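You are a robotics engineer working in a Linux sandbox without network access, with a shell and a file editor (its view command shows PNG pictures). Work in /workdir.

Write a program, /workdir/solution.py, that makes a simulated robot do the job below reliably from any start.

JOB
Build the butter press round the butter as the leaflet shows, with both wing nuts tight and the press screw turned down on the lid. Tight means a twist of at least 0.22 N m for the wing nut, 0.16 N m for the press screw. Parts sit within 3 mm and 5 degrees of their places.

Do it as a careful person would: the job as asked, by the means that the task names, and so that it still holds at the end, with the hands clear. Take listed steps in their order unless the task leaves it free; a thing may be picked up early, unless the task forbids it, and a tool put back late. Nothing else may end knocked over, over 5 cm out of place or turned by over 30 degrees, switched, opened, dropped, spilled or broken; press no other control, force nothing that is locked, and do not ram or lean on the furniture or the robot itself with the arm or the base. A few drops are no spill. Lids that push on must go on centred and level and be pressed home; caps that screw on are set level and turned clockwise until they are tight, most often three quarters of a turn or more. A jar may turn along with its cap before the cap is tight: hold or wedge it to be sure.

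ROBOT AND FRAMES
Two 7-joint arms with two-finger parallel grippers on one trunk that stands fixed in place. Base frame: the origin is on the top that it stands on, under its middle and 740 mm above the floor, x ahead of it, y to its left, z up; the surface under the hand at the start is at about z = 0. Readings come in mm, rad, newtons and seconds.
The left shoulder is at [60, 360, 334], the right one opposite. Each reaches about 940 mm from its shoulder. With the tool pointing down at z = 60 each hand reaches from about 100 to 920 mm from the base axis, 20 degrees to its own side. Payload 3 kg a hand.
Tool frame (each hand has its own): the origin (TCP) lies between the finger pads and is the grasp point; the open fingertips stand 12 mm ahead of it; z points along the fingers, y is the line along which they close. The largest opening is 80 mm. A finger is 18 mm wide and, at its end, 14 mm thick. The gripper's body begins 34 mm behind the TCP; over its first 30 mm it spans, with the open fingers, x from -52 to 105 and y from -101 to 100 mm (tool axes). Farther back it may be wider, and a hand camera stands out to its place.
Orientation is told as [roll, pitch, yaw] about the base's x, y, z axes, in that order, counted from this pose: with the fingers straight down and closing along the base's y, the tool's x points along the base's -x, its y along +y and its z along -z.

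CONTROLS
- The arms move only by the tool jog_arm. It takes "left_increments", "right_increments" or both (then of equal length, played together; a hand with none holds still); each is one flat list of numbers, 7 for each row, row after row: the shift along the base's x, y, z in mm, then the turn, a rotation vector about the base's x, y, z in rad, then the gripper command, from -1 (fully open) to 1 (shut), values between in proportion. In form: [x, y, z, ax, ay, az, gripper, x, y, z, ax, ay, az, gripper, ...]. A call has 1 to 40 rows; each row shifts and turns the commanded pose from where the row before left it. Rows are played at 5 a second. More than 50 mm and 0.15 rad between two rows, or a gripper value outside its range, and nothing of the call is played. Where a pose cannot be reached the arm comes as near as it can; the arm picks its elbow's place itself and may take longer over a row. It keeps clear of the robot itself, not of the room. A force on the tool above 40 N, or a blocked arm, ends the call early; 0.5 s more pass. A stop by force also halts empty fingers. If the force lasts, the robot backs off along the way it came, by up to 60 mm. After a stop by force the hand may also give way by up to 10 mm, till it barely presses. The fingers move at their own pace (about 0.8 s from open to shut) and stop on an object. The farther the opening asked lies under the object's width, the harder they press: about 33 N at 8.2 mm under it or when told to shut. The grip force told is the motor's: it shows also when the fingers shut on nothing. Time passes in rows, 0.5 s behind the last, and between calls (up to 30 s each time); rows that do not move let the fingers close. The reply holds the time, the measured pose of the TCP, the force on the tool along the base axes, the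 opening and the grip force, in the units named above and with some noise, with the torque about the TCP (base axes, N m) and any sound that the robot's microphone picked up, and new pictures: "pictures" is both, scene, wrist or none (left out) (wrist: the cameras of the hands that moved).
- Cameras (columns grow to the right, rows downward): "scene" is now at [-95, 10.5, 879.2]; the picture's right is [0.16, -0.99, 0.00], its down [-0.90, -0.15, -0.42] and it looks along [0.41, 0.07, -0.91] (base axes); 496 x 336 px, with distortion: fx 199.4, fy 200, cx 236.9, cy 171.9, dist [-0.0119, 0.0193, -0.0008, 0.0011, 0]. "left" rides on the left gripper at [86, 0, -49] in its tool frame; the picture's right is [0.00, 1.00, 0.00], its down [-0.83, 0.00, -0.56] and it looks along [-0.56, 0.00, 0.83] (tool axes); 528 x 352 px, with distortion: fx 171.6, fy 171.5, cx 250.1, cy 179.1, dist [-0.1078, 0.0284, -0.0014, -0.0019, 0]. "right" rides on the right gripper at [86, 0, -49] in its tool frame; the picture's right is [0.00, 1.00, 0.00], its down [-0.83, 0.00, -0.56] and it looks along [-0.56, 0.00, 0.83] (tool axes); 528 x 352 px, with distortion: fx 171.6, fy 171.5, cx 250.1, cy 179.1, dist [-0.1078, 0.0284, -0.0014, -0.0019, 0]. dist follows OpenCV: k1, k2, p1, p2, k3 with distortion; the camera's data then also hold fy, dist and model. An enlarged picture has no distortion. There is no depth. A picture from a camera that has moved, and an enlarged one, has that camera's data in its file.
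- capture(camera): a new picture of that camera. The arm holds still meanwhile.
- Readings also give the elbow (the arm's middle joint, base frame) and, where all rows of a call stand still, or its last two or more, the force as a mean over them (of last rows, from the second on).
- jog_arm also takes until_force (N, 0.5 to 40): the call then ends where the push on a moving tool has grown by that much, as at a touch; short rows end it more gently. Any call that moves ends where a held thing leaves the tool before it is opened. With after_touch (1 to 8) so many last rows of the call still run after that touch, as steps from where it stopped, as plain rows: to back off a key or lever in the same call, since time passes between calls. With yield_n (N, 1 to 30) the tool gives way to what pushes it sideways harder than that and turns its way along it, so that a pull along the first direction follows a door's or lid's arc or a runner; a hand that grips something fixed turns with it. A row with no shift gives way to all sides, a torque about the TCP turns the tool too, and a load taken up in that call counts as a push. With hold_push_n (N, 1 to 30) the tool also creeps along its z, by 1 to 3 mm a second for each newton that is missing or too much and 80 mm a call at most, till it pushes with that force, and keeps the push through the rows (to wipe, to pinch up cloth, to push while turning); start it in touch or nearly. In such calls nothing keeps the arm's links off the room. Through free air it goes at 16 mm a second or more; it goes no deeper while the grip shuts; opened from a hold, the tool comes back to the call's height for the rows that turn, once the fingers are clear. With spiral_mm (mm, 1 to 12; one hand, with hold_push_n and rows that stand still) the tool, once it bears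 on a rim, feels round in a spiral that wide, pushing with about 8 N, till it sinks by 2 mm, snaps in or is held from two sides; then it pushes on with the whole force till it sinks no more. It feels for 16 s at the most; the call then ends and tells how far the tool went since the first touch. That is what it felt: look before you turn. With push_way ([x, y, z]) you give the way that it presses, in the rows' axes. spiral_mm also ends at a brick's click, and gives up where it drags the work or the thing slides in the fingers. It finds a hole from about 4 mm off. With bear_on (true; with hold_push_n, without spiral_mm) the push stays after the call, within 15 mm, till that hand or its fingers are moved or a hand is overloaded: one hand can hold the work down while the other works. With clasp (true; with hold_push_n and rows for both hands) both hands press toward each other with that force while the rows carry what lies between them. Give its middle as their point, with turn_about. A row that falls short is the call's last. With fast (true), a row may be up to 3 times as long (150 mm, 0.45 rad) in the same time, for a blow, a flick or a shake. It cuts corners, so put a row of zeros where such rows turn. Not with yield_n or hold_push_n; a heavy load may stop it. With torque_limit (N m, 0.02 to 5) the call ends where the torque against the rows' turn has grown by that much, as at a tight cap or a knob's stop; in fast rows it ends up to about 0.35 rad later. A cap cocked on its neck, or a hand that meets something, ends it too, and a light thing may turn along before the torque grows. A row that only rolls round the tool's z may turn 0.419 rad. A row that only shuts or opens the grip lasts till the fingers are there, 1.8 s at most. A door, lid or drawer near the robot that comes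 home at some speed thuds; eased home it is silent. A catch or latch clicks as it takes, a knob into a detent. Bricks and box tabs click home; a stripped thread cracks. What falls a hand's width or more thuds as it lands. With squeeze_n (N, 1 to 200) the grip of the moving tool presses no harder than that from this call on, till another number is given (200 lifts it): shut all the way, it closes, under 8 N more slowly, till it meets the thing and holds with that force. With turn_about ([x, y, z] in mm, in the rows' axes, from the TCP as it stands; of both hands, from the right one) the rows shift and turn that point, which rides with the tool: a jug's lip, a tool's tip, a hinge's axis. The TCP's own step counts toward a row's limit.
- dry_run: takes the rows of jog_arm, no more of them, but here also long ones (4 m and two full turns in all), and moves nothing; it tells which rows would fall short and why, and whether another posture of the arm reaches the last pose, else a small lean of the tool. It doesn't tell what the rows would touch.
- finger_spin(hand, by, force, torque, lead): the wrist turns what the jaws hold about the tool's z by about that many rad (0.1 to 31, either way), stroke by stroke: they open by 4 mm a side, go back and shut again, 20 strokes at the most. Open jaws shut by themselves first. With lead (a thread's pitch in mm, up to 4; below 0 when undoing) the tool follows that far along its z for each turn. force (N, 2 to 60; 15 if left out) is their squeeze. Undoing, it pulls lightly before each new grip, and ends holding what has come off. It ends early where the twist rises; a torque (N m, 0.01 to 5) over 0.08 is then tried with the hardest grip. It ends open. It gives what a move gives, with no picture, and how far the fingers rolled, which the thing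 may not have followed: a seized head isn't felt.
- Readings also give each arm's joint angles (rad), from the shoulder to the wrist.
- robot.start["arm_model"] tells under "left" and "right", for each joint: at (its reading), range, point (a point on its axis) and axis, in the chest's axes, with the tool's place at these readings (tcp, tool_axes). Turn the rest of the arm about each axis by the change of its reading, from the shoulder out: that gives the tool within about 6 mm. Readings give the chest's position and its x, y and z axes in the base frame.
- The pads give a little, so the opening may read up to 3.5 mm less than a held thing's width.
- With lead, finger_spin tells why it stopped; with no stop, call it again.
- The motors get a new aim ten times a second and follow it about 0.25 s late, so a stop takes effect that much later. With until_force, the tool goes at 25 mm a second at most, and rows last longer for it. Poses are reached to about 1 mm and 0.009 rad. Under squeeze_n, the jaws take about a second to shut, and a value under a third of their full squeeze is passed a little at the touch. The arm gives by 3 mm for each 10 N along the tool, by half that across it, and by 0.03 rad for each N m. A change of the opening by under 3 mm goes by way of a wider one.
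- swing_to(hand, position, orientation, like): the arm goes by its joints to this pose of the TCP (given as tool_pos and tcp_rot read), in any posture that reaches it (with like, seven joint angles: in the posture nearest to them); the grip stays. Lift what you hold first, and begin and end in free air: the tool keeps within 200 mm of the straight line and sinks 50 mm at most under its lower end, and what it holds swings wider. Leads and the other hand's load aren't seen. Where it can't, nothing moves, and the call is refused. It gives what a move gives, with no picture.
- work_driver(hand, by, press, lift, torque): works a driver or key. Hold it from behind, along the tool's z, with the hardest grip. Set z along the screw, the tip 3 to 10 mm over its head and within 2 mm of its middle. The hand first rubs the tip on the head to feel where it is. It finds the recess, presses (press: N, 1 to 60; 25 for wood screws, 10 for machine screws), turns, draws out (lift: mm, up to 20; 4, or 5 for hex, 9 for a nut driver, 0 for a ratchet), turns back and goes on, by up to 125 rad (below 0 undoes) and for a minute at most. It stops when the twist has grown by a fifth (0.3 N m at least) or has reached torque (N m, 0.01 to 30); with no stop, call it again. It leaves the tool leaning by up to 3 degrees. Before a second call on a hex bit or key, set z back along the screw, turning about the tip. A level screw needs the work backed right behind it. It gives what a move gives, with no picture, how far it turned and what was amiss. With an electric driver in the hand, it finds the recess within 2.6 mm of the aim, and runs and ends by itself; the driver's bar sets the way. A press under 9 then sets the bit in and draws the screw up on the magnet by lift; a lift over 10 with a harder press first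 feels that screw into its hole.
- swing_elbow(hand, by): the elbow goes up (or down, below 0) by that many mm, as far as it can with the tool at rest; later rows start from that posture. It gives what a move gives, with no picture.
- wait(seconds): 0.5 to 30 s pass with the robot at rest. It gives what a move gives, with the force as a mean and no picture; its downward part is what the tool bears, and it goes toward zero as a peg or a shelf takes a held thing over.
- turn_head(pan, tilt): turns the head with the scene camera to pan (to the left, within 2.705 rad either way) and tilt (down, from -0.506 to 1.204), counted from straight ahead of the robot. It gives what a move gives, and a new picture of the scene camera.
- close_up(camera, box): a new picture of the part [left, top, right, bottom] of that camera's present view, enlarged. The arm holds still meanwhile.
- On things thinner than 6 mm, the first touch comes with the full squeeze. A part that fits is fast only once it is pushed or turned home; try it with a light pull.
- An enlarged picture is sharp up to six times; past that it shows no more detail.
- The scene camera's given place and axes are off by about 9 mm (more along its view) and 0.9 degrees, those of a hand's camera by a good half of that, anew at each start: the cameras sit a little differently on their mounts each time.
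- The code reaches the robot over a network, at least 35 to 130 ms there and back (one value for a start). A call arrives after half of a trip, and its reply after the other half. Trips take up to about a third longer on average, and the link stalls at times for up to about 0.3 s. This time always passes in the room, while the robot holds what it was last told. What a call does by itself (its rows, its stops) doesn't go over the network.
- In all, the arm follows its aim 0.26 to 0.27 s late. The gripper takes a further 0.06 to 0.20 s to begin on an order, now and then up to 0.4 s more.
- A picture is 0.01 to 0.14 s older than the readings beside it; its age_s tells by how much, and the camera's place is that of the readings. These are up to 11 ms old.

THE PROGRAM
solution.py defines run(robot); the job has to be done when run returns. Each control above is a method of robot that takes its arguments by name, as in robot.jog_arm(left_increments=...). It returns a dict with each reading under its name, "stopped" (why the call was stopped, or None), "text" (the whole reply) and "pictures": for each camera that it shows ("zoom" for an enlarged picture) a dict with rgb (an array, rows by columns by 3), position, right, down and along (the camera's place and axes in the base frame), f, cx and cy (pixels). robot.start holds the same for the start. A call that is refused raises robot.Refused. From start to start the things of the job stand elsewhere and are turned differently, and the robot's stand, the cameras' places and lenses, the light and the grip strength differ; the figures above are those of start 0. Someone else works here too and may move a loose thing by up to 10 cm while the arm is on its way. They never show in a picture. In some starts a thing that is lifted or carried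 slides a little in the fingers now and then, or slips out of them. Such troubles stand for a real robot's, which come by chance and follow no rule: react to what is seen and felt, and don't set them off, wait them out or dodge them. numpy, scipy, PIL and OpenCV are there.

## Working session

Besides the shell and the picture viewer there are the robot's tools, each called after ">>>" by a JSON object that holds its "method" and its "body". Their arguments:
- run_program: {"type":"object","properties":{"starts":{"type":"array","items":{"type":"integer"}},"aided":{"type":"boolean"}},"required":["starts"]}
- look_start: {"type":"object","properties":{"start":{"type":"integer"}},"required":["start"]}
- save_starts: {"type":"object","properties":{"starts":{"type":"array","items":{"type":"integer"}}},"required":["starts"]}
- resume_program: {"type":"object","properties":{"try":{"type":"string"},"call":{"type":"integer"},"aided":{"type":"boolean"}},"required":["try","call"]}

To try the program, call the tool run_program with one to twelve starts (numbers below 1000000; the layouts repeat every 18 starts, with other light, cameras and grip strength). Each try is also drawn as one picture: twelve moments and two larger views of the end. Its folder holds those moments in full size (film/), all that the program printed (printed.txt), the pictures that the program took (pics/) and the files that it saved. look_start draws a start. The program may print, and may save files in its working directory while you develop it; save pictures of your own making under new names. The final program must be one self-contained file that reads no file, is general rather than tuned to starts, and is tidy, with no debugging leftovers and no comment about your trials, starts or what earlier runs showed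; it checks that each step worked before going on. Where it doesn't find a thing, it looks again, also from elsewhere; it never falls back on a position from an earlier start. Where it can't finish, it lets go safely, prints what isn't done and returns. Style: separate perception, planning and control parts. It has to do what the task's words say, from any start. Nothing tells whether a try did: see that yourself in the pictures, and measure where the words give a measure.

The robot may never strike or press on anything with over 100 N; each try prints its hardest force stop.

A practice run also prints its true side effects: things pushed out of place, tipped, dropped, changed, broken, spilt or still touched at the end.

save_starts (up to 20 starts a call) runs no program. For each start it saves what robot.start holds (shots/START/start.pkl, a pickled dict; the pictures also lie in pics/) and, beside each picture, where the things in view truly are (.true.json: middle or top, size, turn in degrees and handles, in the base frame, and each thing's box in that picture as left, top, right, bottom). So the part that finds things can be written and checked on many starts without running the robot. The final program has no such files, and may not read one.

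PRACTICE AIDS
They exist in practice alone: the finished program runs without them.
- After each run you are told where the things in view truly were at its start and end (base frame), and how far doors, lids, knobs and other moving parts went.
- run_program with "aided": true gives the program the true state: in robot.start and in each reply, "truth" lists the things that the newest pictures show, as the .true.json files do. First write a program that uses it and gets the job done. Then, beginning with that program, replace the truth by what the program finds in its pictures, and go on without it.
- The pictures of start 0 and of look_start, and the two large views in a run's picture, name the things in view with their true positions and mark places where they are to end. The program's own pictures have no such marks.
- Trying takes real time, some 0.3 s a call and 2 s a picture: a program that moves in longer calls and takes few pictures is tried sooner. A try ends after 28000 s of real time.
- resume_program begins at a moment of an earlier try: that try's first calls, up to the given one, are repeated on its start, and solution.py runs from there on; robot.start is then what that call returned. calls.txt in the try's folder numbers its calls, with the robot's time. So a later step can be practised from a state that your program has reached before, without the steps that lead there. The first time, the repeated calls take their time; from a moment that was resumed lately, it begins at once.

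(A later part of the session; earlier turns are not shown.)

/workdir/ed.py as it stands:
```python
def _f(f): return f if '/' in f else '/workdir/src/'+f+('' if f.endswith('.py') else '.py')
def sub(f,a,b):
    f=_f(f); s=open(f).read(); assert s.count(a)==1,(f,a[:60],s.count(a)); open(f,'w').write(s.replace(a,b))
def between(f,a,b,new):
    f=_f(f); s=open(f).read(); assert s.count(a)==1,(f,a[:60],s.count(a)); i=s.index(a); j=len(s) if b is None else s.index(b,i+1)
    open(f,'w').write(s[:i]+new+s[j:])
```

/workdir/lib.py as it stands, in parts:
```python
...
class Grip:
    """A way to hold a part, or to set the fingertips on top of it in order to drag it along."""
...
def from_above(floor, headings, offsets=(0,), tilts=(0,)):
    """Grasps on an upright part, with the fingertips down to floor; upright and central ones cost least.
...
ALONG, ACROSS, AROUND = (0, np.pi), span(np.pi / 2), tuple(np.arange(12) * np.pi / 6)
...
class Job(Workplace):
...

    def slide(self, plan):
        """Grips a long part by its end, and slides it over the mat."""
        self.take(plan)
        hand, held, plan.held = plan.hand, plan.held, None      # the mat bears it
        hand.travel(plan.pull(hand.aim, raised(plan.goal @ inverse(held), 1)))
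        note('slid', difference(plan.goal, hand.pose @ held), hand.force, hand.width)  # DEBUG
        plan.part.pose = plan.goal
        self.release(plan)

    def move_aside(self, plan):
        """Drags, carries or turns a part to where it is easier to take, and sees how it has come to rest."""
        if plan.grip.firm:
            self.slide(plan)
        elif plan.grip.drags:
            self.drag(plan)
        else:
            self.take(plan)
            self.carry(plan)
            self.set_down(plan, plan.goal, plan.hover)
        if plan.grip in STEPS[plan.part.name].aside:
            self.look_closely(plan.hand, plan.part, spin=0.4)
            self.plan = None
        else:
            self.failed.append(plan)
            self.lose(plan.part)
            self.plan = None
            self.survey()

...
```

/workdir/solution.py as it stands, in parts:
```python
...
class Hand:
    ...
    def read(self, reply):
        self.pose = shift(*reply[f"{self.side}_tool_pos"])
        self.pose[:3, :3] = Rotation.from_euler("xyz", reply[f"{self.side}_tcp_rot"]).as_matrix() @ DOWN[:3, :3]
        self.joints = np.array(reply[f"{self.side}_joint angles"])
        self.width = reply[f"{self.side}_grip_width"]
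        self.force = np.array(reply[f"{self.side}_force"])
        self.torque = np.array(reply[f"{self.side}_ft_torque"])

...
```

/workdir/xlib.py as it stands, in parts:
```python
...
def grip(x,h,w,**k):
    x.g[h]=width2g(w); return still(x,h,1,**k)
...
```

```bash
cd /workdir && cat src/d_planning.py
```

```text
# ======================================================================================
# Planning
# ======================================================================================

READY_HEIGHT = 330.0    # an empty hand swings from place to place at this height
LOOK_HEIGHT = 70.0      # the hand looks at a part from this far above its grasp
HOVER_HEIGHT = 9.0      # and at the seat with the part this far above all that it could touch
RELEASE_GAP = 7.0       # how much wider than a part the fingers open to let it go
TURNING_OPENING = 56.0  # they open this far to pass round a wing nut or the knob
EASY, FAIR, DESPERATE = 6, 12, 25       # costs of plans
SWING_FRONT = 520.0     # a hand that swings from farther ahead than this may sweep the wall
ROW = 40.0, 0.13        # the longest shift and turn of one row
WORK_AREA = (100, 565), (-420, 540)     # where parts may be set down
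MOULD = Shape().solid(span(80), span(50), (TOP, RIM + 20))
TRUNK = Thing("trunk", Shape().cylinder(0, 0, 40, (0, 900))
              .cylinder(60, 360, 52, (0, 420)).cylinder(60, -360, 52, (0, 420)))
WALL = Thing("wall", Shape().solid((700, 900), span(1500), (0, 900)))       # behind the leaflets
TABLE = Thing("table", Shape().solid(span(2000), span(2000), (-100, 0)))
ARM_FEET = Thing("feet", Shape().solid((-100, 140), (260, 460), (0, 60)).solid((-100, 140), (-460, -260), (0, 60)))


def raised(pose, height):
    return shift(z=height) @ pose


@dataclass(eq=False)
class Grip:
    """A way to hold a part, or to set the fingertips on top of it in order to drag it along."""
    width: float            # its thickness between the pads
    depth: float            # how far it must rise from where it stands, and the fingers over it
    grasps: list            # tool poses in its frame, each with a cost
    gap: float = 16         # how much wider than the part the fingers open to take it
    drags: bool = False
    firm: bool = False      # whether a part that is dragged is gripped as for lifting, rather than pressed on
    slants: bool = False    # whether the fingers come and go along their own length instead of plumb
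    aligns: bool = False    # whether the part may turn between the pads till it is narrower

    @property
    def opening(self):
        return min(self.width + self.gap, 80)

    @property
    def narrowest(self):
        """The least opening that the fingers read while they hold the part."""
        return 1.5 if self.aligns else self.width - 5

    def best_grasps(self):
        cheapest = min(cost for cost, _ in self.grasps)
        return [grasp for cost, grasp in self.grasps if cost < cheapest + 0.01][:4]

    def backed(self, pose):
        """Where the fingers are clear of a part that they take or leave in this pose."""
        return pose @ shift(z=-self.depth) if self.slants else raised(pose, self.depth)


def tip_depth(tilt):
    """How far the fingertips of a tilted hand reach below its TCP."""
    return 12 * np.cos(tilt) + 9.5 * abs(np.sin(tilt))


def from_above(floor, headings, offsets=(0,), tilts=(0,)):
    """Grasps on an upright part, with the fingertips down to floor; upright and central ones cost least.

    At a heading of zero the fingers close along the part's y.
    """
    return [(abs(offset - 8 * tilt) / 12 + 3 * abs(tilt),
             turn(z=yaw) @ shift(offset, 0, floor + tip_depth(tilt)) @ turn(y=tilt) @ DOWN)
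            for yaw, offset, tilt in itertools.product(headings, offsets, tilts)]


@dataclass(eq=False)
class Step:
    """One step of the leaflet: where its parts go on the board, and how they are handled."""
    name: str
    seats: list
    entry: float            # how far over its seat the part comes clear
    grip: Grip
    aside: tuple = None     # the grips for moving it to a handier spot first
    rests: tuple = ()       # such spots on the press, each with a cost, if the table will not do
    squeeze: float = 200
    push: float = 12
    tolerance: float = 3    # how far beside its seat it may be seen; less for a part that nothing guides
    edge_on: bool = False   # whether the hand's own camera sees too little of the held part to measure a slide
    lead_in: float = None   # how far over its seat it meets what guides it, if that is less than entry
    thread: float = 0       # how far over its seat a threaded part comes to rest when it is set on
    pitch: float = 0
    torque: float = 0       # what it is tightened to

    def __post_init__(self):
        self.lead_in = self.lead_in or self.entry
        self.aside = (self.grip,) if self.aside is None else self.aside


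ALONG, ACROSS, AROUND = (0, np.pi), span(np.pi / 2), tuple(np.arange(12) * np.pi / 6)
ASKEW = tuple(yaw + off for off in (0, -0.45, 0.45) for yaw in ALONG)
TILTS = 0, 0.15, 0.3, 0.45, 0.6, 0.75, 0.85
BAR_GRIP = Grip(34, 18, from_above(8.5, ALONG, range(-75, 76, 15), (0, 0.25, 0.5)), gap=9)
BAR_END_GRIP = Grip(34, 18, from_above(6, ALONG, (-112, -95, 95, 112), (0, 0.25, 0.5, 0.75)), 9, drags=True, firm=True)
STRAIGHTENING_GRIP = Grip(14, 18, from_above(64.5, ALONG, (-25, 0, 25), TILTS[:4]), gap=30, drags=True)
STEPS = {step.name: step for step in [
    Step("plate", [shift(z=TOP - 6)], 6, Grip(53, 15, from_above(8.5, ALONG, (-20, -10, 0, 10, 20), TILTS[:5])), push=8,
         aside=(Grip(14, 10, from_above(18, AROUND, (0, -14), (0, -0.15, -0.3)), gap=0, drags=True),
                Grip(53, 18, from_above(4, ALONG, (-20, 0, 20), TILTS[:4])))),
    Step("butter", [shift(z=TOP + 12)], 2, Grip(48, 30, from_above(14, ALONG, (-20, -10, 0, 10), TILTS[:5])),
         aside=(Grip(48, 30, from_above(14, ALONG, (-10, 0, 10, 16, 22, 30), TILTS)),), squeeze=14, push=3, tolerance=2,
         rests=[(abs(wrap(2 * yaw)) / 2 + abs(x) / 25, shift(x, 0, TOP + 12) @ turn(z=yaw))
                for x in (-25, 0, 25) for yaw in AROUND]),
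    Step("side", [shift(0, -34.5, TOP - 10), shift(0, 34.5, TOP - 10) @ turn(z=np.pi)], 64,
         Grip(14, 18, from_above(64.5, ALONG, (0,), TILTS[:4])), edge_on=True, lead_in=10),
    Step("end", [shift(x, 0, TOP) for x in span(56.5)], 64,
         Grip(13, 22, from_above(54.5, ACROSS, (0, 5, 10, 15, 20), TILTS[2:5])), edge_on=True),
    Step("clamp", [shift(x, 0, RIM - 29) for x in span(70.5)], 29,
         Grip(13, 12, from_above(29.8, ACROSS, (15, 20, 25, 30, 35), TILTS[:5])), edge_on=True,
         aside=(Grip(13, 14, from_above(28, ACROSS, (-20, 0, 20, 40), TILTS[:6])),)),
    Step("lid", [shift(z=RIM - 12)], 14, Grip(24, 22, from_above(16, AROUND, (0,), TILTS[:4])), push=6,
         aside=(Grip(24, 22, from_above(16, AROUND, (0,), TILTS[:6])),)),
    Step("crossbar", [shift(z=SHOULDER)], 32, BAR_GRIP, edge_on=True,
         aside=(Grip(24, 10, from_above(20, ACROSS, (0,), (0, -0.1)), gap=10, drags=True), BAR_END_GRIP, BAR_GRIP)),
    Step("nut", [shift(x, 0, SHOULDER + 20) for x in span(POST)], 12, Grip(17, 25, from_above(1.5, ALONG)),
         aside=(Grip(17, 25, from_above(1.5, ASKEW, (0,), TILTS)), Grip(41, 22, from_above(4, ACROSS, (0,), TILTS))),
         rests=[(0, shift(x, 0, SHOULDER + 20) @ turn(z=yaw)) for x in span(52) for yaw in AROUND],
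         push=4, thread=7.5, pitch=1.25, torque=0.32),
    Step("screw", [shift(z=RIM + 22)], 36, Grip(40.5, 22, from_above(53, AROUND[::3])), aside=(),
         push=4, thread=17, pitch=4, torque=0.26),
]}

# Where a part that lies anyhow can be pinched: boxes in its frame, and the axes along which the fingers close on them.
HOLDS = {
    "plate": [(span(49), span(26.5), (6, 18), "yz"), (span(35), span(17), (0, 18), "z")],
    "butter": [(span(42), span(24), (4, 36), "y"), (span(42), span(20), (0, 40), "z")],
    "side": [(span(78), span(7), (0, 74), "yz")],
    "end": [(span(6.5), span(32), (0, 64), "xyz")],
    "clamp": [(span(6.5), span(49), (28.5, 36), "xz")],
    "lid": [(span(49), span(26.5), (0, 14), "yz")],
    "crossbar": [(span(125), span(17), (0, 20), "yz")],
    "nut": [(span(20.5), span(2), (10, 20), "x"), (span(4), span(8.5), (0, 13), "y")],
    "screw": [(span(20.25), span(5), (54, 68), "x"), (span(5), span(20.25), (54, 68), "y")],
}


def camera_over(target, distance, yaw, pitch, camera):
    """The tool pose from which a hand's camera, whose pose in the tool is given, looks at a point."""
    pose = turn(z=yaw) @ turn(y=pitch) @ DOWN
    return shift(*(target - apply(pose @ camera, [0, 0, distance]))) @ pose


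def hand_heading(tool):
    return float(np.arctan2(-tool[0, 1], tool[1, 1]))


def path(start, end, extra_turns=0, row=ROW, eased=True):
    """Row by row from one tool pose to another; the heading changes the short way, plus whole turns."""
    spin = wrap(hand_heading(end) - hand_heading(start)) + 2 * np.pi * extra_turns
    tip = rotation_vector(inverse(turn(z=spin) @ start) @ end)
    way = end[:3, 3] - start[:3, 3]
    length = max(norm(way) / row[0], (np.hypot(spin, norm(tip)) + abs(tip[2])) / row[1], 1e-3)
    shares = np.linspace(0, 1, int(np.ceil(length * (1.57 if eased else 1))) + 1)[1:]
    poses = []
    for share in (1 - np.cos(np.pi * shares)) / 2 if eased else shares:
        poses.append(turn(z=share * spin) @ start @ turn(*share * tip))
        poses[-1][:3, 3] = start[:3, 3] + share * way
    return poses


def stroke(start, axis, angle, drop=0.0, row=0.13):
    """Row by row a turn about an upright axis through a point, sinking evenly by drop."""
    shares = np.linspace(0, 1, int(np.ceil(abs(angle) / row)) + 1)[1:]
    return [raised(turn_about(axis, share * angle) @ start, -share * drop) for share in shares]


class Obstacles:
    """Things as oriented boxes, to measure how far something keeps from them."""

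    def __init__(self, things):
        self.kit = [thing for thing in things if thing is not TRUNK]
        boxes = [thing.shape.hull_boxes() for thing in things]
        self.centres = np.vstack([apply(thing.pose, box.mean(1)) for thing, box in zip(things, boxes)])
        self.halves = np.vstack([(box[:, 1] - box[:, 0]) / 2 for box in boxes])
        self.axes = np.vstack([[thing.pose[:3, :3].T] * len(box) for thing, box in zip(things, boxes)])
        self.extents = (self.halves[:, None] @ np.abs(self.axes))[:, 0]

    def clearance(self, shape, pose, enough=30.0):
        """A lower bound on the gap, by separating axes, up to what is enough; below zero they overlap."""
        boxes, own = shape.hull_boxes(), pose[:3, :3].T
        middles, halves = apply(pose, boxes.sum(1) / 2), (boxes[:, 1] - boxes[:, 0]) / 2
        apart = np.abs(middles - self.centres[:, None]) - halves @ np.abs(own) - self.extents[:, None]
        near = (apart < enough).all(2).any(1)
        if not near.any():
            return enough
        axes = self.axes[near]
        crossed = cross(own[None, :, None], axes[:, None]).reshape(-1, 9, 3)
        ways = unit(np.concatenate([np.broadcast_to(own, axes.shape), axes, crossed], axis=1))
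        apart = np.abs(ways @ middles.T - ways @ self.centres[near, :, None]) - np.abs(ways @ own.T) @ halves.T
        apart -= np.abs(ways @ axes.transpose(0, 2, 1)) @ self.halves[near, :, None]
        return min(float(np.where(np.abs(ways).sum(2, keepdims=True) > 0.5, apart, -np.inf).max(1).min()), enough)


def is_clear(poses, loads, obstacles, gap=14):
    """loads are the shapes that move with the tool, each with its pose in the tool's frame."""
    return all(obstacles.clearance(shape, pose @ place, gap + 1) > gap for pose in poses for shape, place in loads)


@dataclass
class Route:
    """Tool poses row by row, the joint angles at their end, and the least room that the joints had."""
    poses: list
    joints: np.ndarray
    room: float = np.inf


class Arm:
    """The kinematics of one arm."""

    ROOM = 0.1          # how far, in rad, moves should keep from the joints' ends
    STRETCHED = 0.55    # joint 4 when the arm is as good as straight
    WRIST = 210, 88     # from the TCP back to the last link, and from there across to the wrist
    FOLDED = 240        # the wrist keeps this far from the shoulder where it has the choice

    def __init__(self, model, chest):
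        self.zero, self.limits = np.array(model["at"]), np.array(model["range"], float)
        self.limits[3, 0] = self.STRETCHED
        self.points, self.axes = np.array(model["point"]) + chest, unit(np.array(model["axis"]))
        self.tool = shift(*np.add(model["tcp"], chest))
        self.tool[:3, :3] = Rotation.from_matrix(np.transpose(model["tool_axes"])).as_matrix()
        self.neighbour = self.points[0] * [1, -1, 1]        # the other shoulder
        self.descents = {}

    def chain(self, joints):
        """The tool's pose, and a point and the direction of each joint's axis."""
        links = np.tile(np.eye(4), (7, 1, 1))
        links[:, :3, :3] = Rotation.from_rotvec(self.axes * (joints - self.zero)[:, None]).as_matrix()
        links[:, :3, 3] = self.points - np.einsum("kij,kj->ki", links[:, :3, :3], self.points)
        links = np.array(list(itertools.accumulate(links, np.matmul)))
        points = np.einsum("kij,kj->ki", links[:, :3, :3], self.points) + links[:, :3, 3]
        return links[-1] @ self.tool, points, np.einsum("kij,kj->ki", links[:, :3, :3], self.axes)

    def forward(self, joints):
        """The tool's pose, and its Jacobian."""
        pose, points, axes = self.chain(joints)
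        return pose, np.hstack([cross(axes, pose[:3, 3] - points), axes]).T

    def forearm(self, joints):
        """The pose at the wrist whose y is the axis of joint 6 and whose z points along the forearm."""
        _, points, axes = self.chain(joints)
        pose, along = shift(*points[5]), axes[4] * np.sign(axes[4] @ (points[5] - points[3]))
        pose[:3, :3] = np.transpose([np.cross(axes[5], along), axes[5], along])
        return pose

    def follow(self, route, poses):
        """The route carried on through these poses with the least joint motion; joints rest at their ends."""
        joints, room, weights = route.joints, route.room, np.array([1, 1, 1, 300, 300, 300])
        for target in poses + poses[-1:]:
            pose, jacobian = self.forward(joints)
            jacobian, error = jacobian * weights[:, None], difference(pose, target) * weights
            step, free = np.zeros(7), np.ones(7, bool)
            for _ in range(2):
                part = jacobian * free
                wish = joints + step + part.T @ np.linalg.solve(part @ part.T + 25 * np.eye(6), error - jacobian @ step)
                step, free = wish.clip(*self.limits.T) - joints, wish == wish.clip(*self.limits.T)
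                if free.all():
                    break
            joints = joints + step
            room = min(room, (np.abs(self.limits.T - joints).min(0) * [1, 1, 1, 2, 1, 1, 0.6]).min())
            if norm(error - jacobian @ step) > 3 or np.abs(step).max() > 0.6:
                return Route(route.poses + poses, joints, -1)
        return Route(route.poses + poses, joints, room)

    def posture(self, pose):
        """A route that consists of this pose alone, reached with the elbow straight up."""
< truncated lines 273-492 >
...            plumb[:3, :3] = np.transpose([np.cross(y, z), y, z])
                for tilt, back in itertools.product((-0.8, -0.4, 0, 0.4, 0.8), (0, 5, 9)):
                    tool = shift(*-back * z) @ plumb @ turn(y=tilt)
                    if itself.clearance(hand_shape(width + 8), tool) > 3.5:
                        cost = norm(spot - part.centre()) / 30 + back / 6 + abs(tilt)
                        grasps.append((cost, inverse(part.pose) @ tool))
            yield Grip(width, 35, grasps, gap=14, slants=True)


def tugging_grip(part, column):
    """Ways to set the fingertips on top of a part. Near an arm's column, the hand does best to point straight at it."""
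    itself, grasps = Obstacles([part]), []
    points, normals = part.shape.skin(200)
    tops = list(apply(part.pose, points[normals @ part.pose[2, :3] > 0.7]))
    for top in tops[:16] + sorted(tops[16:], key=lambda top: -norm(top[:2] - column))[:16:2]:
        headings = np.add(AROUND[::2], np.arctan2(top[1] - column[1], top[0] - column[0]))
        for cost, tool in from_above(0, headings, (0,), (0, -0.25, -0.5, 0.3, 0.6, 0.85, 1.0)):
            berth = np.linalg.norm(apply(shift(*top) @ tool, HAND_OUTLINE)[:, :2] - column, axis=1).min() - 101
            cost += norm((top - part.centre())[:2]) / 20 + (max(25 - berth, 0) / 10) ** 2
            tools = (shift(*top) @ raised(tool, height) for height in range(0, 10, 2) if berth > 0)
            clear = (tool for tool in tools if itself.clearance(hand_shape(0), tool) > -1)
            grasps += [(cost, inverse(part.pose) @ tool) for tool in itertools.islice(clear, 1)]
    return Grip(0, 12, grasps, gap=0, drags=True)


def turns_needed(name, up):
    """How often a part must be taken and turned, if this direction of it points up, before it stands."""
    across = any(abs(up["xy".index(axis)]) < 0.3 for *_, axes in HOLDS[name] for axis in axes if axis != "z")
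    return 0 if up[2] > 0.99 else 1 if up[2] > -0.5 and across else 2


class Planner:
    """Finds ways to get on with one step of the leaflet; the best come first."""

    TESTS = 250     # a search gives up after so many routes that did not work

    def __init__(self, step, seats, hands, scene):
        self.step, self.hands, self.scene, press = step, hands, scene, scene[0]
        period = np.pi / 4 if step.thread else KINDS[step.name].period
        self.seats = [(0, press.pose @ seat @ turn(z=yaw)) for seat in seats for yaw in np.arange(0, 6.2, period)]
        self.rests = [(cost, press.pose @ rest) for cost, rest in step.rests]

    def within(self, scene):
        planner = copy.copy(self)
        planner.scene = scene
        return planner

    def others(self, part):
        return [thing for thing in self.scene if thing is not part]

    def seat_of(self, part):
        """The seat that the part fills, or None. A threaded part need only be set on its thread."""
        for _, seat in self.seats:
            if self.step.thread:
                offset = (part.pose - seat)[:3, 3]
                if is_upright(part.pose) and norm(offset[:2]) < 7 and -5 < offset[2] < self.step.thread + 3:
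                    return shift(*seat[:3, 3]) @ turn(z=heading(part.pose))
            elif max(map(norm, apply(part.pose, part.shape.corners()) - apply(seat, part.shape.corners()))) < 2.2:
                return seat
        return None

    def moves(self, grip, part, goals, dearest, step=None):
        """Ways to bring a part to one of the goals, which come with costs.

        The costly tests are put off till a plan is the cheapest one left.
        """
        def rate_goal(plan):
            return crowding(plan.goal @ plan.grasp, grip.width + RELEASE_GAP, obstacles)

        def rate_route(plan):
            plan.route = plan_route(plan, obstacles)
            failures.append(not plan.route)
            if not plan.route:
                return np.inf
            return 4 * max(1 - plan.route.room / Arm.ROOM, 0) + max(len(plan.route.poses) - 70, 0) / 40

        queue, failures, obstacles = [], [], Obstacles(self.others(part) + [TABLE] * grip.slants)
        itself = Obstacles([part])
        for hand, (cost, grasp) in itertools.product(self.hands, grip.grasps):
            pick = part.pose @ grasp
            if hand.arm.leeway(pick, grip.backed(pick)) > 0 and itself.clearance(HAND_BODY, pick) > 4.5:
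                cost += hand.arm.reluctance(pick) + crowding(pick, grip.opening, obstacles)
                for extra, goal in goals if cost < dearest else []:
                    total = cost + extra + abs(wrap(hand_heading(goal @ grasp) - hand_heading(pick))) / 6
                    plan = Plan(total, hand, part, grip, grasp, goal, step)
                    queue.append((total, len(queue), plan, [rate_route, rate_goal]))
        heapq.heapify(queue)
        while queue and queue[0][0] < dearest and sum(failures) < self.TESTS:
            _, number, plan, tests = heapq.heappop(queue)
            if tests:
                plan.cost += tests.pop()(plan)
                heapq.heappush(queue, (plan.cost, number, plan, tests))
            else:
                yield plan

    def fittings(self, parts, dearest):
        """Ways to bring one of the standing parts to a seat."""
        seated = [(part, self.seat_of(part)) for part in parts if is_upright(part.pose)]
        goals = [(part, self.seats if seat is None else [(0, seat)]) for part, seat in seated]
        return cheapest_first(self.moves(self.step.grip, part, seats, dearest, self.step) for part, seats in goals)

    def awkwardness(self, pose, obstacles):
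        """A quick estimate of what it costs to take a part that stands in this pose with an upright hand."""
        grip, costs = self.step.grip, []
        for grasp in grip.best_grasps:
            tool = pose @ grasp
            cost = min(hand.arm.reluctance(tool) + (max(70 - hand.arm.leeway(tool, grip.backed(tool)), 0) / 20) ** 2
                       for hand in self.hands)
            costs.append(cost + crowding(tool, grip.opening + 2, obstacles) if cost < FAIR else np.inf)
        return min(costs)

    def handy_spots(self, part, dragged=False, dearest=FAIR):
        """Poses on the table, each with a cost, where a part stands free and is easy to take."""
        obstacles, spots = Obstacles(self.others(part)), []
        if dragged:
            yaws = (0, -0.15, 0.15) + (-0.4, 0.4) * (part.name == "plate")      # a long bar hardly turns along
            shifts = np.r_[-99:100:9], np.r_[-198:-99:18, -99:100:9, 108:199:18]
            grid = itertools.product(*map(np.add, shifts, part.pose[:2, 3]), yaws)
        else:
            yaws = 0, -0.2, 0.2, -0.8, 0.8, -1.6, 1.6
            grid = itertools.product(*(np.arange(*ends, 24) for ends in WORK_AREA), yaws)
        for x, y, yaw in grid:
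            pose = shift(x, y) @ turn(z=heading(part.pose) + yaw)
            distance = norm((pose - part.pose)[:2, 3])
            if distance < 420 and in_work_area(part.at(pose)):
                gap = obstacles.clearance(part.shape, pose)
                if gap > 3:
                    spots.append((self.awkwardness(pose, obstacles) + max(20 - gap, 0) / 8 + distance / 80, pose))
        return thinned([spot for spot in spots if spot[0] < dearest], 25, 60)

    def leading_on(self, plans, later=()):
        """Those of the plans after which the part can be taken on toward its seat, also with the later things about."""
        served = {}
        for plan in plans:
            if id(plan.goal) not in served:
                moved = plan.part.at(plan.goal)
                future = self.within(self.others(plan.part) + [moved, *later])
                onward = [future.turnings(moved, turns) for turns in range(turns_needed(moved.name, moved.pose[2, :3]))]
                served[id(plan.goal)] = next(itertools.chain(*onward or [future.fittings([moved], FAIR)]), None)
            if served[id(plan.goal)]:
                yield plan
            elif plan.grip.slants and list(served.values()).count(None) > 12:
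                return

    def detours(self, part, later=()):
        """Ways to move a standing part aside, to where it is easier to take."""
        if not is_upright(part.pose):
            return
        future, plans = self.within(self.scene + list(later)), []
        dearest = min(self.awkwardness(part.pose, Obstacles(future.others(part))) + 2, FAIR)
        for dragged, grips in itertools.groupby(self.step.aside, key=lambda grip: grip.drags):
            if not dragged or part.pose[2, 3] < 1:
                spots = self.rests or future.handy_spots(part, dragged, dearest)
                plans += [self.moves(grip, part, spots, DESPERATE) for grip in grips]
        yield from self.leading_on(cheapest_first(plans), later)

    def parkings(self, plan):
        """Ways to set a held part down on the table, where it can be taken anew."""
        part = plan.part.at(plan.hand.aim @ inverse(plan.grasp))
        planner = self.within(self.others(plan.part) + [part])
        planner.hands = [plan.hand]
        spots = planner.handy_spots(part) if self.step.aside and not self.rests else []
        return planner.moves(replace(plan.grip, grasps=[(0, plan.grasp)], depth=1), part, spots, DESPERATE)

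    def open_spots(self, part):
        """Points of the table, each with a cost, that are easy to reach and have much room round them."""
        obstacles, pole, spots = Obstacles(self.others(part)), Shape().solid(span(1), span(1), (0, 100)), []
        for x, y in itertools.product(*(np.arange(*ends, 20) for ends in WORK_AREA)):
            room = obstacles.clearance(pole, shift(x, y), 90)
            cost = (90 - room) / 20 + norm(part.centre()[:2] - [x, y]) / 200 + remoteness([x, y])
            spots += [(cost + EASY * bool(self.rests), shift(x, y))] * (room > 20)
        return thinned(spots, 70, 8)

    def stances(self, part, turns):
        """The ways to rest a part so that it needs so many more turns: what points up, goals, and the step if any."""
        if turns == 0 and part.name == "screw":
            yield UP, self.seats, self.step
            return
        obstacles, spots, slope = Obstacles(self.others(part)), self.open_spots(part), 0.31 * (part.name == "screw")
        for up in [UP, -UP] + [unit(np.array([x, y, slope])) for x, y in ((1, 0), (-1, 0), (0, 1), (0, -1))]:
            if turns_needed(part.name, up) == turns:
                pose = righting(up) @ shift(*-part.shape.centre())
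                pose = raised(pose, -part.at(pose).bottom())
                goals = [(cost, spot @ turn(z=yaw) @ pose) for cost, spot in spots for yaw in AROUND]
                yield up, [goal for goal in goals if obstacles.clearance(part.shape, goal[1]) > 8], None
        if turns == 0:
            yield UP, self.rests, None

    def turnings(self, part, turns):
        """Ways to pinch a part however it lies, and to set it down so that it needs so many more turns."""
        plans, grips, table = [], list(pinching_grips(part)), Obstacles([TABLE])
        for (up, goals, step), grip in itertools.product(self.stances(part, turns), grips):
            grasps = [(cost, grasp) for cost, grasp in grip.grasps if goals and abs(up @ grasp[:3, 1]) < 0.1
                      and up @ grasp[:3, 2] < 0.3 and crowding(goals[0][1] @ grasp, grip.opening, table) < FAIR]
            plans.append(self.moves(replace(grip, grasps=grasps), part, goals, DESPERATE, step))
        yield from cheapest_first(plans)

    def rescues(self, part):
        """Ways to get on with a part that has fallen over, or that stands where its usual grips fail."""
        for turns in range(3):
            yield from self.leading_on(self.turnings(part, turns))

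    def grabs(self, part):
        """Ways to close the fingers round a small part from any side, and to carry it to the open."""
        centred = shift(*-part.centre()[:2], -part.bottom()) @ part.pose
        goals = [(cost, spot @ turn(z=yaw) @ centred) for cost, spot in self.open_spots(part) for yaw in AROUND[::2]]
        plans, tools = [], from_above(2, ALONG, (0, 7), (-0.3, *TILTS)) + from_above(9, ALONG, (7,), (1.0,))
        for yaw in np.divide(AROUND, 2):
            across = apply(turn(z=-yaw) @ centred, part.shape.points)[:, 1]
            middle = inverse(centred) @ turn(z=yaw) @ shift(y=(across.min() + across.max()) / 2)
            grasps = [(cost, middle @ tool) for cost, tool in tools]
            grip = Grip(np.ptp(across), 30, grasps, gap=9, slants=True, aligns=True)
            if grip.width < 72:
                plans.append(self.moves(grip, part, goals, DESPERATE))
        yield from cheapest_first(plans)

    def tugs(self, part):
        """Ways to set the fingertips on a part that no grip can take, and to drag it toward the open."""
        obstacles, goals = Obstacles(self.others(part)), []
        column = min((hand.arm.points[0, :2] for hand in self.hands), key=lambda at: norm(at - part.centre()[:2]))
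        for way, length in itertools.product(np.arange(16) * np.pi / 8, (35, 60, 90)):
            goal = shift(length * np.cos(way), length * np.sin(way)) @ part.pose
            room = obstacles.clearance(part.shape, goal, 50)
            goals += [((50 - room) / 8 + remoteness(part.at(goal).centre()) + length / 90, goal)] * (room > 3)
        yield from self.moves(tugging_grip(part, column), part, goals, 2 * DESPERATE)

    def searches(self, parts, patient):
        """The searches for the next move in the order of their merit; a stray part is dealt with first."""
        parts = [part for part in parts if is_stray(part)] or parts
        yield self.fittings(parts, FAIR)
        yield from (self.detours(part) for part in parts if patient)
        yield self.fittings(parts, DESPERATE)
        yield from map(self.rescues, parts)
        yield from map(self.grabs, parts if self.step.thread else [])
        yield from map(self.tugs, parts)


def cheapest_first(searches):
    return heapq.merge(*searches, key=lambda plan: plan.cost)


def is_stray(part):
    """Whether a part has fallen over, or stands on something other than the table or its holder."""
    return not is_upright(part.pose) or float(part.pose[2, 3]) > part.kind.foot + 2


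def remoteness(point):
    """What it costs that a point is far from where the hands work best."""
    return (norm([point[0] - 340, point[1] / 3]) / 120) ** 2


def in_work_area(thing):
    corners, (low, high) = apply(thing.pose, thing.shape.corners())[:, :2], np.array(WORK_AREA).T
    return (corners > low).all() and (corners < high).all()


def thinned(spots, apart, count):
    """The cheapest of some poses with costs, leaving out those that are much like a cheaper one."""
    chosen = []
    for cost, pose in sorted(spots, key=lambda pair: pair[0]):
        if len(chosen) < count and all(norm((pose - other) @ [40, 0, 0, 1]) > apart for _, other in chosen):
            chosen.append((cost, pose))
    return chosen
```

```bash
cd /workdir && cat > tmp/e.py <<'EOF'
from ed import *
sub('d_planning','    firm: bool = False      # whether a part that is dragged is gripped as for lifting, rather than pressed on\n','')
sub('d_planning','BAR_END_GRIP = Grip(34, 18, from_above(6, ALONG, (-112, -95, 95, 112), (0, 0.25, 0.5, 0.75)), 9, drags=True, firm=True)\n','')
sub('d_planning','BAR_END_GRIP, ','')
between('f_job','    def slide(self, plan):','    def move_aside(self, plan):','')
sub('f_job','''        if plan.grip.firm:
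            self.slide(plan)
        elif plan.grip.drags:''','''        if plan.grip.drags:''')
EOF
PYTHONPATH=. python tmp/e.py && python build.py && python build.py dev 051_start335/state317.pkl 2>&1 | tail -3; ls runs/051_start335 2>/dev/null | head -30; cat build.py
```

```text
calls.txt
film
film.png
log.txt
pics
printed.txt
solution.py
state128.pkl
state157.pkl
state183.pkl
state208.pkl
state234.pkl
state259.pkl
state284.pkl
state317.pkl
state37.pkl
state89.pkl
views.pkl
import glob,sys,re
def text(files): return ''.join(open(f).read() for f in files)
src=text(sorted(glob.glob('/workdir/src/[a-y]_*.py')))
dev=open('/workdir/dev.py').read()
open('/workdir/lib.py','w').write(src+dev+'\ndef note(*a): pass\n')
if len(sys.argv)>1:
    if sys.argv[1]=='final': out=''.join(l for l in src.splitlines(True) if not l.rstrip().endswith('# DEBUG'))
    else:
        out=src+dev
        if len(sys.argv)>2 and sys.argv[2]!='-': out=out.replace('RESUME = None','RESUME = %r'%('/workdir/runs/'+sys.argv[2]))
        out+=text(sys.argv[3:])
    open('/workdir/solution.py','w').write(out)
```

>>> {"method": "resume_program", "body": {"try": "051_start335", "call": 317, "aided": true}}

```text
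start 335: the program ran to its end; ended at 1302 s after 326 calls; force stops 0; side effects: none; picture: runs/053_start335/film.png
truly, at the start (base frame, mm): press board middle [312.0, 38.0, 79.0], turned -88.0 degrees; pattern plate middle [162.0, 231.0, 9.0], turned -111.0 degrees; butter block middle [245.0, 459.0, 24.0], turned -78.0 degrees; long mould side middle [427.0, 370.0, 45.0], turned -72.0 degrees; short mould end middle [461.0, -213.0, 40.0], turned -87.0 degrees; brass clamp middle [277.0, -131.0, 18.0], turned -90.0 degrees; long mould side middle [477.0, 386.0, 45.0], turned -72.0 degrees; short mould end middle [464.0, -273.0, 40.0], turned -87.0 degrees; brass clamp middle [312.0, -192.0, 18.0], turned -90.0 degrees; pressing lid middle [338.0, -288.0, 17.0], turned -93.0 degrees; crossbar middle [464.0, 110.0, 11.0], turned -92.0 degrees; wing nut middle [211.0, -275.0, 11.0], turned -102.0 degrees; wing nut middle [271.0, -340.0, 11.0], turned -86.0 degrees; press screw middle [467.0, -331.0, 44.0], turned -87.0 degrees; holding block middle [464.0, -273.0, 12.0], turned -87.0 degrees; leaflet middle [638.0, 70.0, 133.0], turned -90.0 degrees
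truly, at the end (base frame, mm): press board middle [312.0, 38.0, 79.0], turned -88.0 degrees; pattern plate middle [312.0, 38.0, 31.0], turned -88.0 degrees; long mould side middle [347.0, 40.0, 55.0], turned 93.0 degrees; short mould end middle [315.0, -18.0, 60.0], turned -88.0 degrees; brass clamp middle [309.0, 107.0, 82.0], turned -87.0 degrees; long mould side middle [278.0, 37.0, 55.0], turned -87.0 degrees; short mould end middle [309.0, 95.0, 60.0], turned -88.0 degrees; brass clamp middle [316.0, -32.0, 82.0], turned -88.0 degrees; pressing lid middle [312.0, 37.0, 97.0], turned -87.0 degrees; crossbar middle [312.0, 38.0, 137.0], turned -87.0 degrees; wing nut middle [307.0, 146.0, 157.0], turned -70.0 degrees; wing nut middle [317.0, -70.0, 157.0], turned -64.0 degrees; press screw middle [312.0, 38.0, 150.0], turned 142.0 degrees
Trouble: the fingers met something beside the crossbar.
```

```bash
cd /workdir; ./lg 053_start335 2>&1 | head -50 | cut -c1-220
```

```text
 323  633.9 plan crossbar left fit 1.96 [15.0 0 20.5] 0 0.60 [312.6 37.4] 
 325  637.0 close look 0.60 [-0.50 -0.13] <crossbar [456.8 145.2 0] 84.8 err [0.81 0.18 -1] -0.2 t0> v325
 327  640.1 met [0.62 0.48 11.6](1 -2 2) [-0.40 0 0.80]
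 327  640.1 TROUBLE the fingers met something beside the crossbar [[458.8 160.6 32.1]]
 356  695.5 locate 0.30 0.63 <crossbar [477.5 52.7 -1.30] 84.1 err [1.27 -0.30 -2.31] 0.1 t0> [0 -0.02 1] v349 v352 v356
 359  706.9 plan crossbar left drag 0.90 [0 0 32.0] 0 0.80 [450.3 142.7] 
 361  709.9 close look 0.69 [0.60 0.51] <crossbar [477.9 53.2 0] 84.2 err [1.87 0.21 -1] 0.2 t0> v361
 365  721.4 dragged [1.62 1.77 -0.30](2 0 1) [2 2.10 6.7] 25.1
 370  727.3 close look 0.66 [3.2 -0.95] <crossbar [455.1 143.5 0] 81.7 err [2.11 -0.48 -1] -0.3 t0> v370
 373  735.7 plan crossbar left fit 0.74 [0 0 20.5] 0 0.68 [313.4 37.6] 
 375  738.7 close look 0.61 [-1.05 0.19] <crossbar [454.1 143.7 0] 81.9 err [1.06 -0.29 -1] -0.1 t0> v375
 378  743.3 gripped 33.9 [-0.64 0.11 -0.20]
 379  744.9   lifted [-0.70 1.10 -0.90]
 384  756.1   side view 0.76 [0.09 -0.18 -0.43](2 0 -2) v384 <board [312.6 36.7 0] 92.0 err [0.58 -1.35 -0] -0.0 t0>
 384  756.1 sight 0.72 [-0.81 -0.95] [-1.98 0.33 -0.19](0 -2 3) v381 v384 <crossbar [313.5 35.2 168.0] 91.6 err [0.52 -1.75 -1.02] -0.4 t0>
 387  763.4 insert [-0.33 0.03 -0.02](-2 0 1) [0.20 -0.20 0.20] [0.06 -0.01 0]
 391  767.4   press 0.59 v391 <board [312.6 37.4 -0.05] 91.9 err [0.67 -0.69 -0.05] -0.1 t0>
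 392  767.4   side view 0.78 [0.03 0.15 -0.01](1 0 -3) v392 <board [312.6 37.4 0] 91.9 err [0.63 -0.64 0] -0.1 t0>
 392  767.4 verify 0.72 [-0.35 -0.35 0.24] v391 v392 <crossbar [312.3 37.0 126.2] 92.2 err [0.28 -2 -0.76] 0.2 t0>
 397  780.5 plan nut left fit 8.1 [0 0 13.5] 0 0.50 [316.3 -70.6] 
 399  784.6 close look 0.77 [-0.13 -0.82] <nut [271.6 -340.7 -0] 93.7 err [0.59 -0.72 -0] -0.3 t0> v399
 402  789.5 gripped 16.1 [-0.31 0.28 0.10]
 403  791.4   lifted [0 -0.20 0.70]
 405  796.2   press 0.59 v405 <board [313.8 38.0 0.11] 91.7 err [1.91 0.10 0.11] -0.3 t0>
 405  796.2   held 0.64 0.68 [-0.73 0.40 -0.36](0 -58 -4) <nut [316.7 -69.0 168.5] 136.9 err [0.69 -1.01 -0.51] -0.1 t0> <nut [317.2 -69.3 168.8] 137.2 err [0.72 -0.87 -0.26] 0.2 t0>
 405  796.2 sight 0.68 [1.15 0.69] [-0.16 0.28 -0.09](0 0 1) v405 <nut [316.7 -69.0 168.5] 136.9 err [0.69 -1.01 -0.51] -0.1 t0>
 407  799.9 insert [-0.01 -0.59 7.7](-1 -1 4) [0.40 -0.20 0.90] [0.03 0 0.01]
 408  802.8 turn False 7.0 [-7.8 4.1 2.50] -0.03 16.1
 412  811.4 turn False 6.4 [-6.5 4.5 5.2] 0.01 16.4
 416  820.1 turn False 5.7 [-6.3 0.90 1.30] 0.03 16.6
 420  828.8 turn False 5.0 [-7.6 4.6 4.9] -0.01 16.7
 424  837.4 turn False 4.5 [-4.8 6.3 5.1] -0.04 16.4
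 428  845.8 turn False 4.0 [-2.70 4.3 5.4] 0 16.4
 432  854.3 turn False 3.6 [-4.6 2.40 1.90] 0 16.5
 436  863.0 turn False 2.79 [-3.0 5.1 1.90] 0 16.2
 440  872.0 turn False 2.19 [-3.8 2.10 3.3] -0.04 16.0
 444  884.6 turn False 1.59 [-3.6 3.7 -0.20] -0.03 16.3
 448  897.5 turn False 1.19 [-4.0 2.30 0] 0.01 16.4
 452  910.2 turn False 0.59 [-1 2.90 1] 0.07 16.3
 456  916.7 stop stopped in row 3 (left hand): the torque grew by the amount asked; the commanded pose is now the measured one [317.1 -70.3 163.4] [-0.50 -0.20 0.30] [0.02 -0.01 -0.08]
 464  926.8 turn True 0.39 [-1 -0.30 -0.10] 0.35 16.4
 468  931.1   press 0.58 v468 <board [313.4 38.1 0.17] 91.9 err [0.37 0.08 0.17] -0.1 t0>
 468  931.1 verify 0.62 [1.12 -0.53 -0.17] v468 <nut [317.8 -70.4 145.8] 109.6 err [1.10 -0.37 -0.17] -6.4 t0>
 475  948.0 plan nut right carry 2.03 [0 0 19.3] 0.75 0.16 [311.6 90.1] 
 477  951.8 close look 0.85 [-0.30 -1] <nut [211.3 -276.5 0] 77.4 err [0.33 -1.47 0] -0.6 t0> v477
 480  956.6 gripped 40.9 [-0.07 -0.17 0.26]
 481  958.5   lifted [-0.10 0.20 0.40]
 484  967.0 set down [0.29 0.44 0.30](1 -2 1)
 488  971.2 close look 0.83 [0.26 -0.40] <nut [311.9 89.7 146.0] 92.1 err [0.88 -0.33 -0] 0.1 t0> v488
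 495  987.6 plan nut left fit 0.88 [0 0 13.5] 0 0.18 [309.7 146.0] 
```

```bash
cd /workdir && python build.py final && cp solution.py tmp/final_B.py && awk 'length>120{print FILENAME": "FNR}' solution.py; grep -n "note(\|DEBUG\|truth\|open(\|pickle" solution.py | head; python - <<'EOF'
import ast,re,collections
s=open('/workdir/solution.py').read(); t=ast.parse(s)
names=[n.name for n in ast.walk(t) if isinstance(n,(ast.FunctionDef,ast.ClassDef))]
for n in t.body:
    if isinstance(n,ast.Assign):
        for x in ast.walk(n.targets[0]):
            if isinstance(x,ast.Name): names.append(x.id)
    if isinstance(n,(ast.Import,ast.ImportFrom)): names+= [a.asname or a.name for a in n.names]
print([n for n in set(names) if len(re.findall(r'\b'+re.escape(n)+r'\b',s))<2])
EOF
./py -c "import solution" ; wc -l solution.py
```

```text
['run']
2485 solution.py
```

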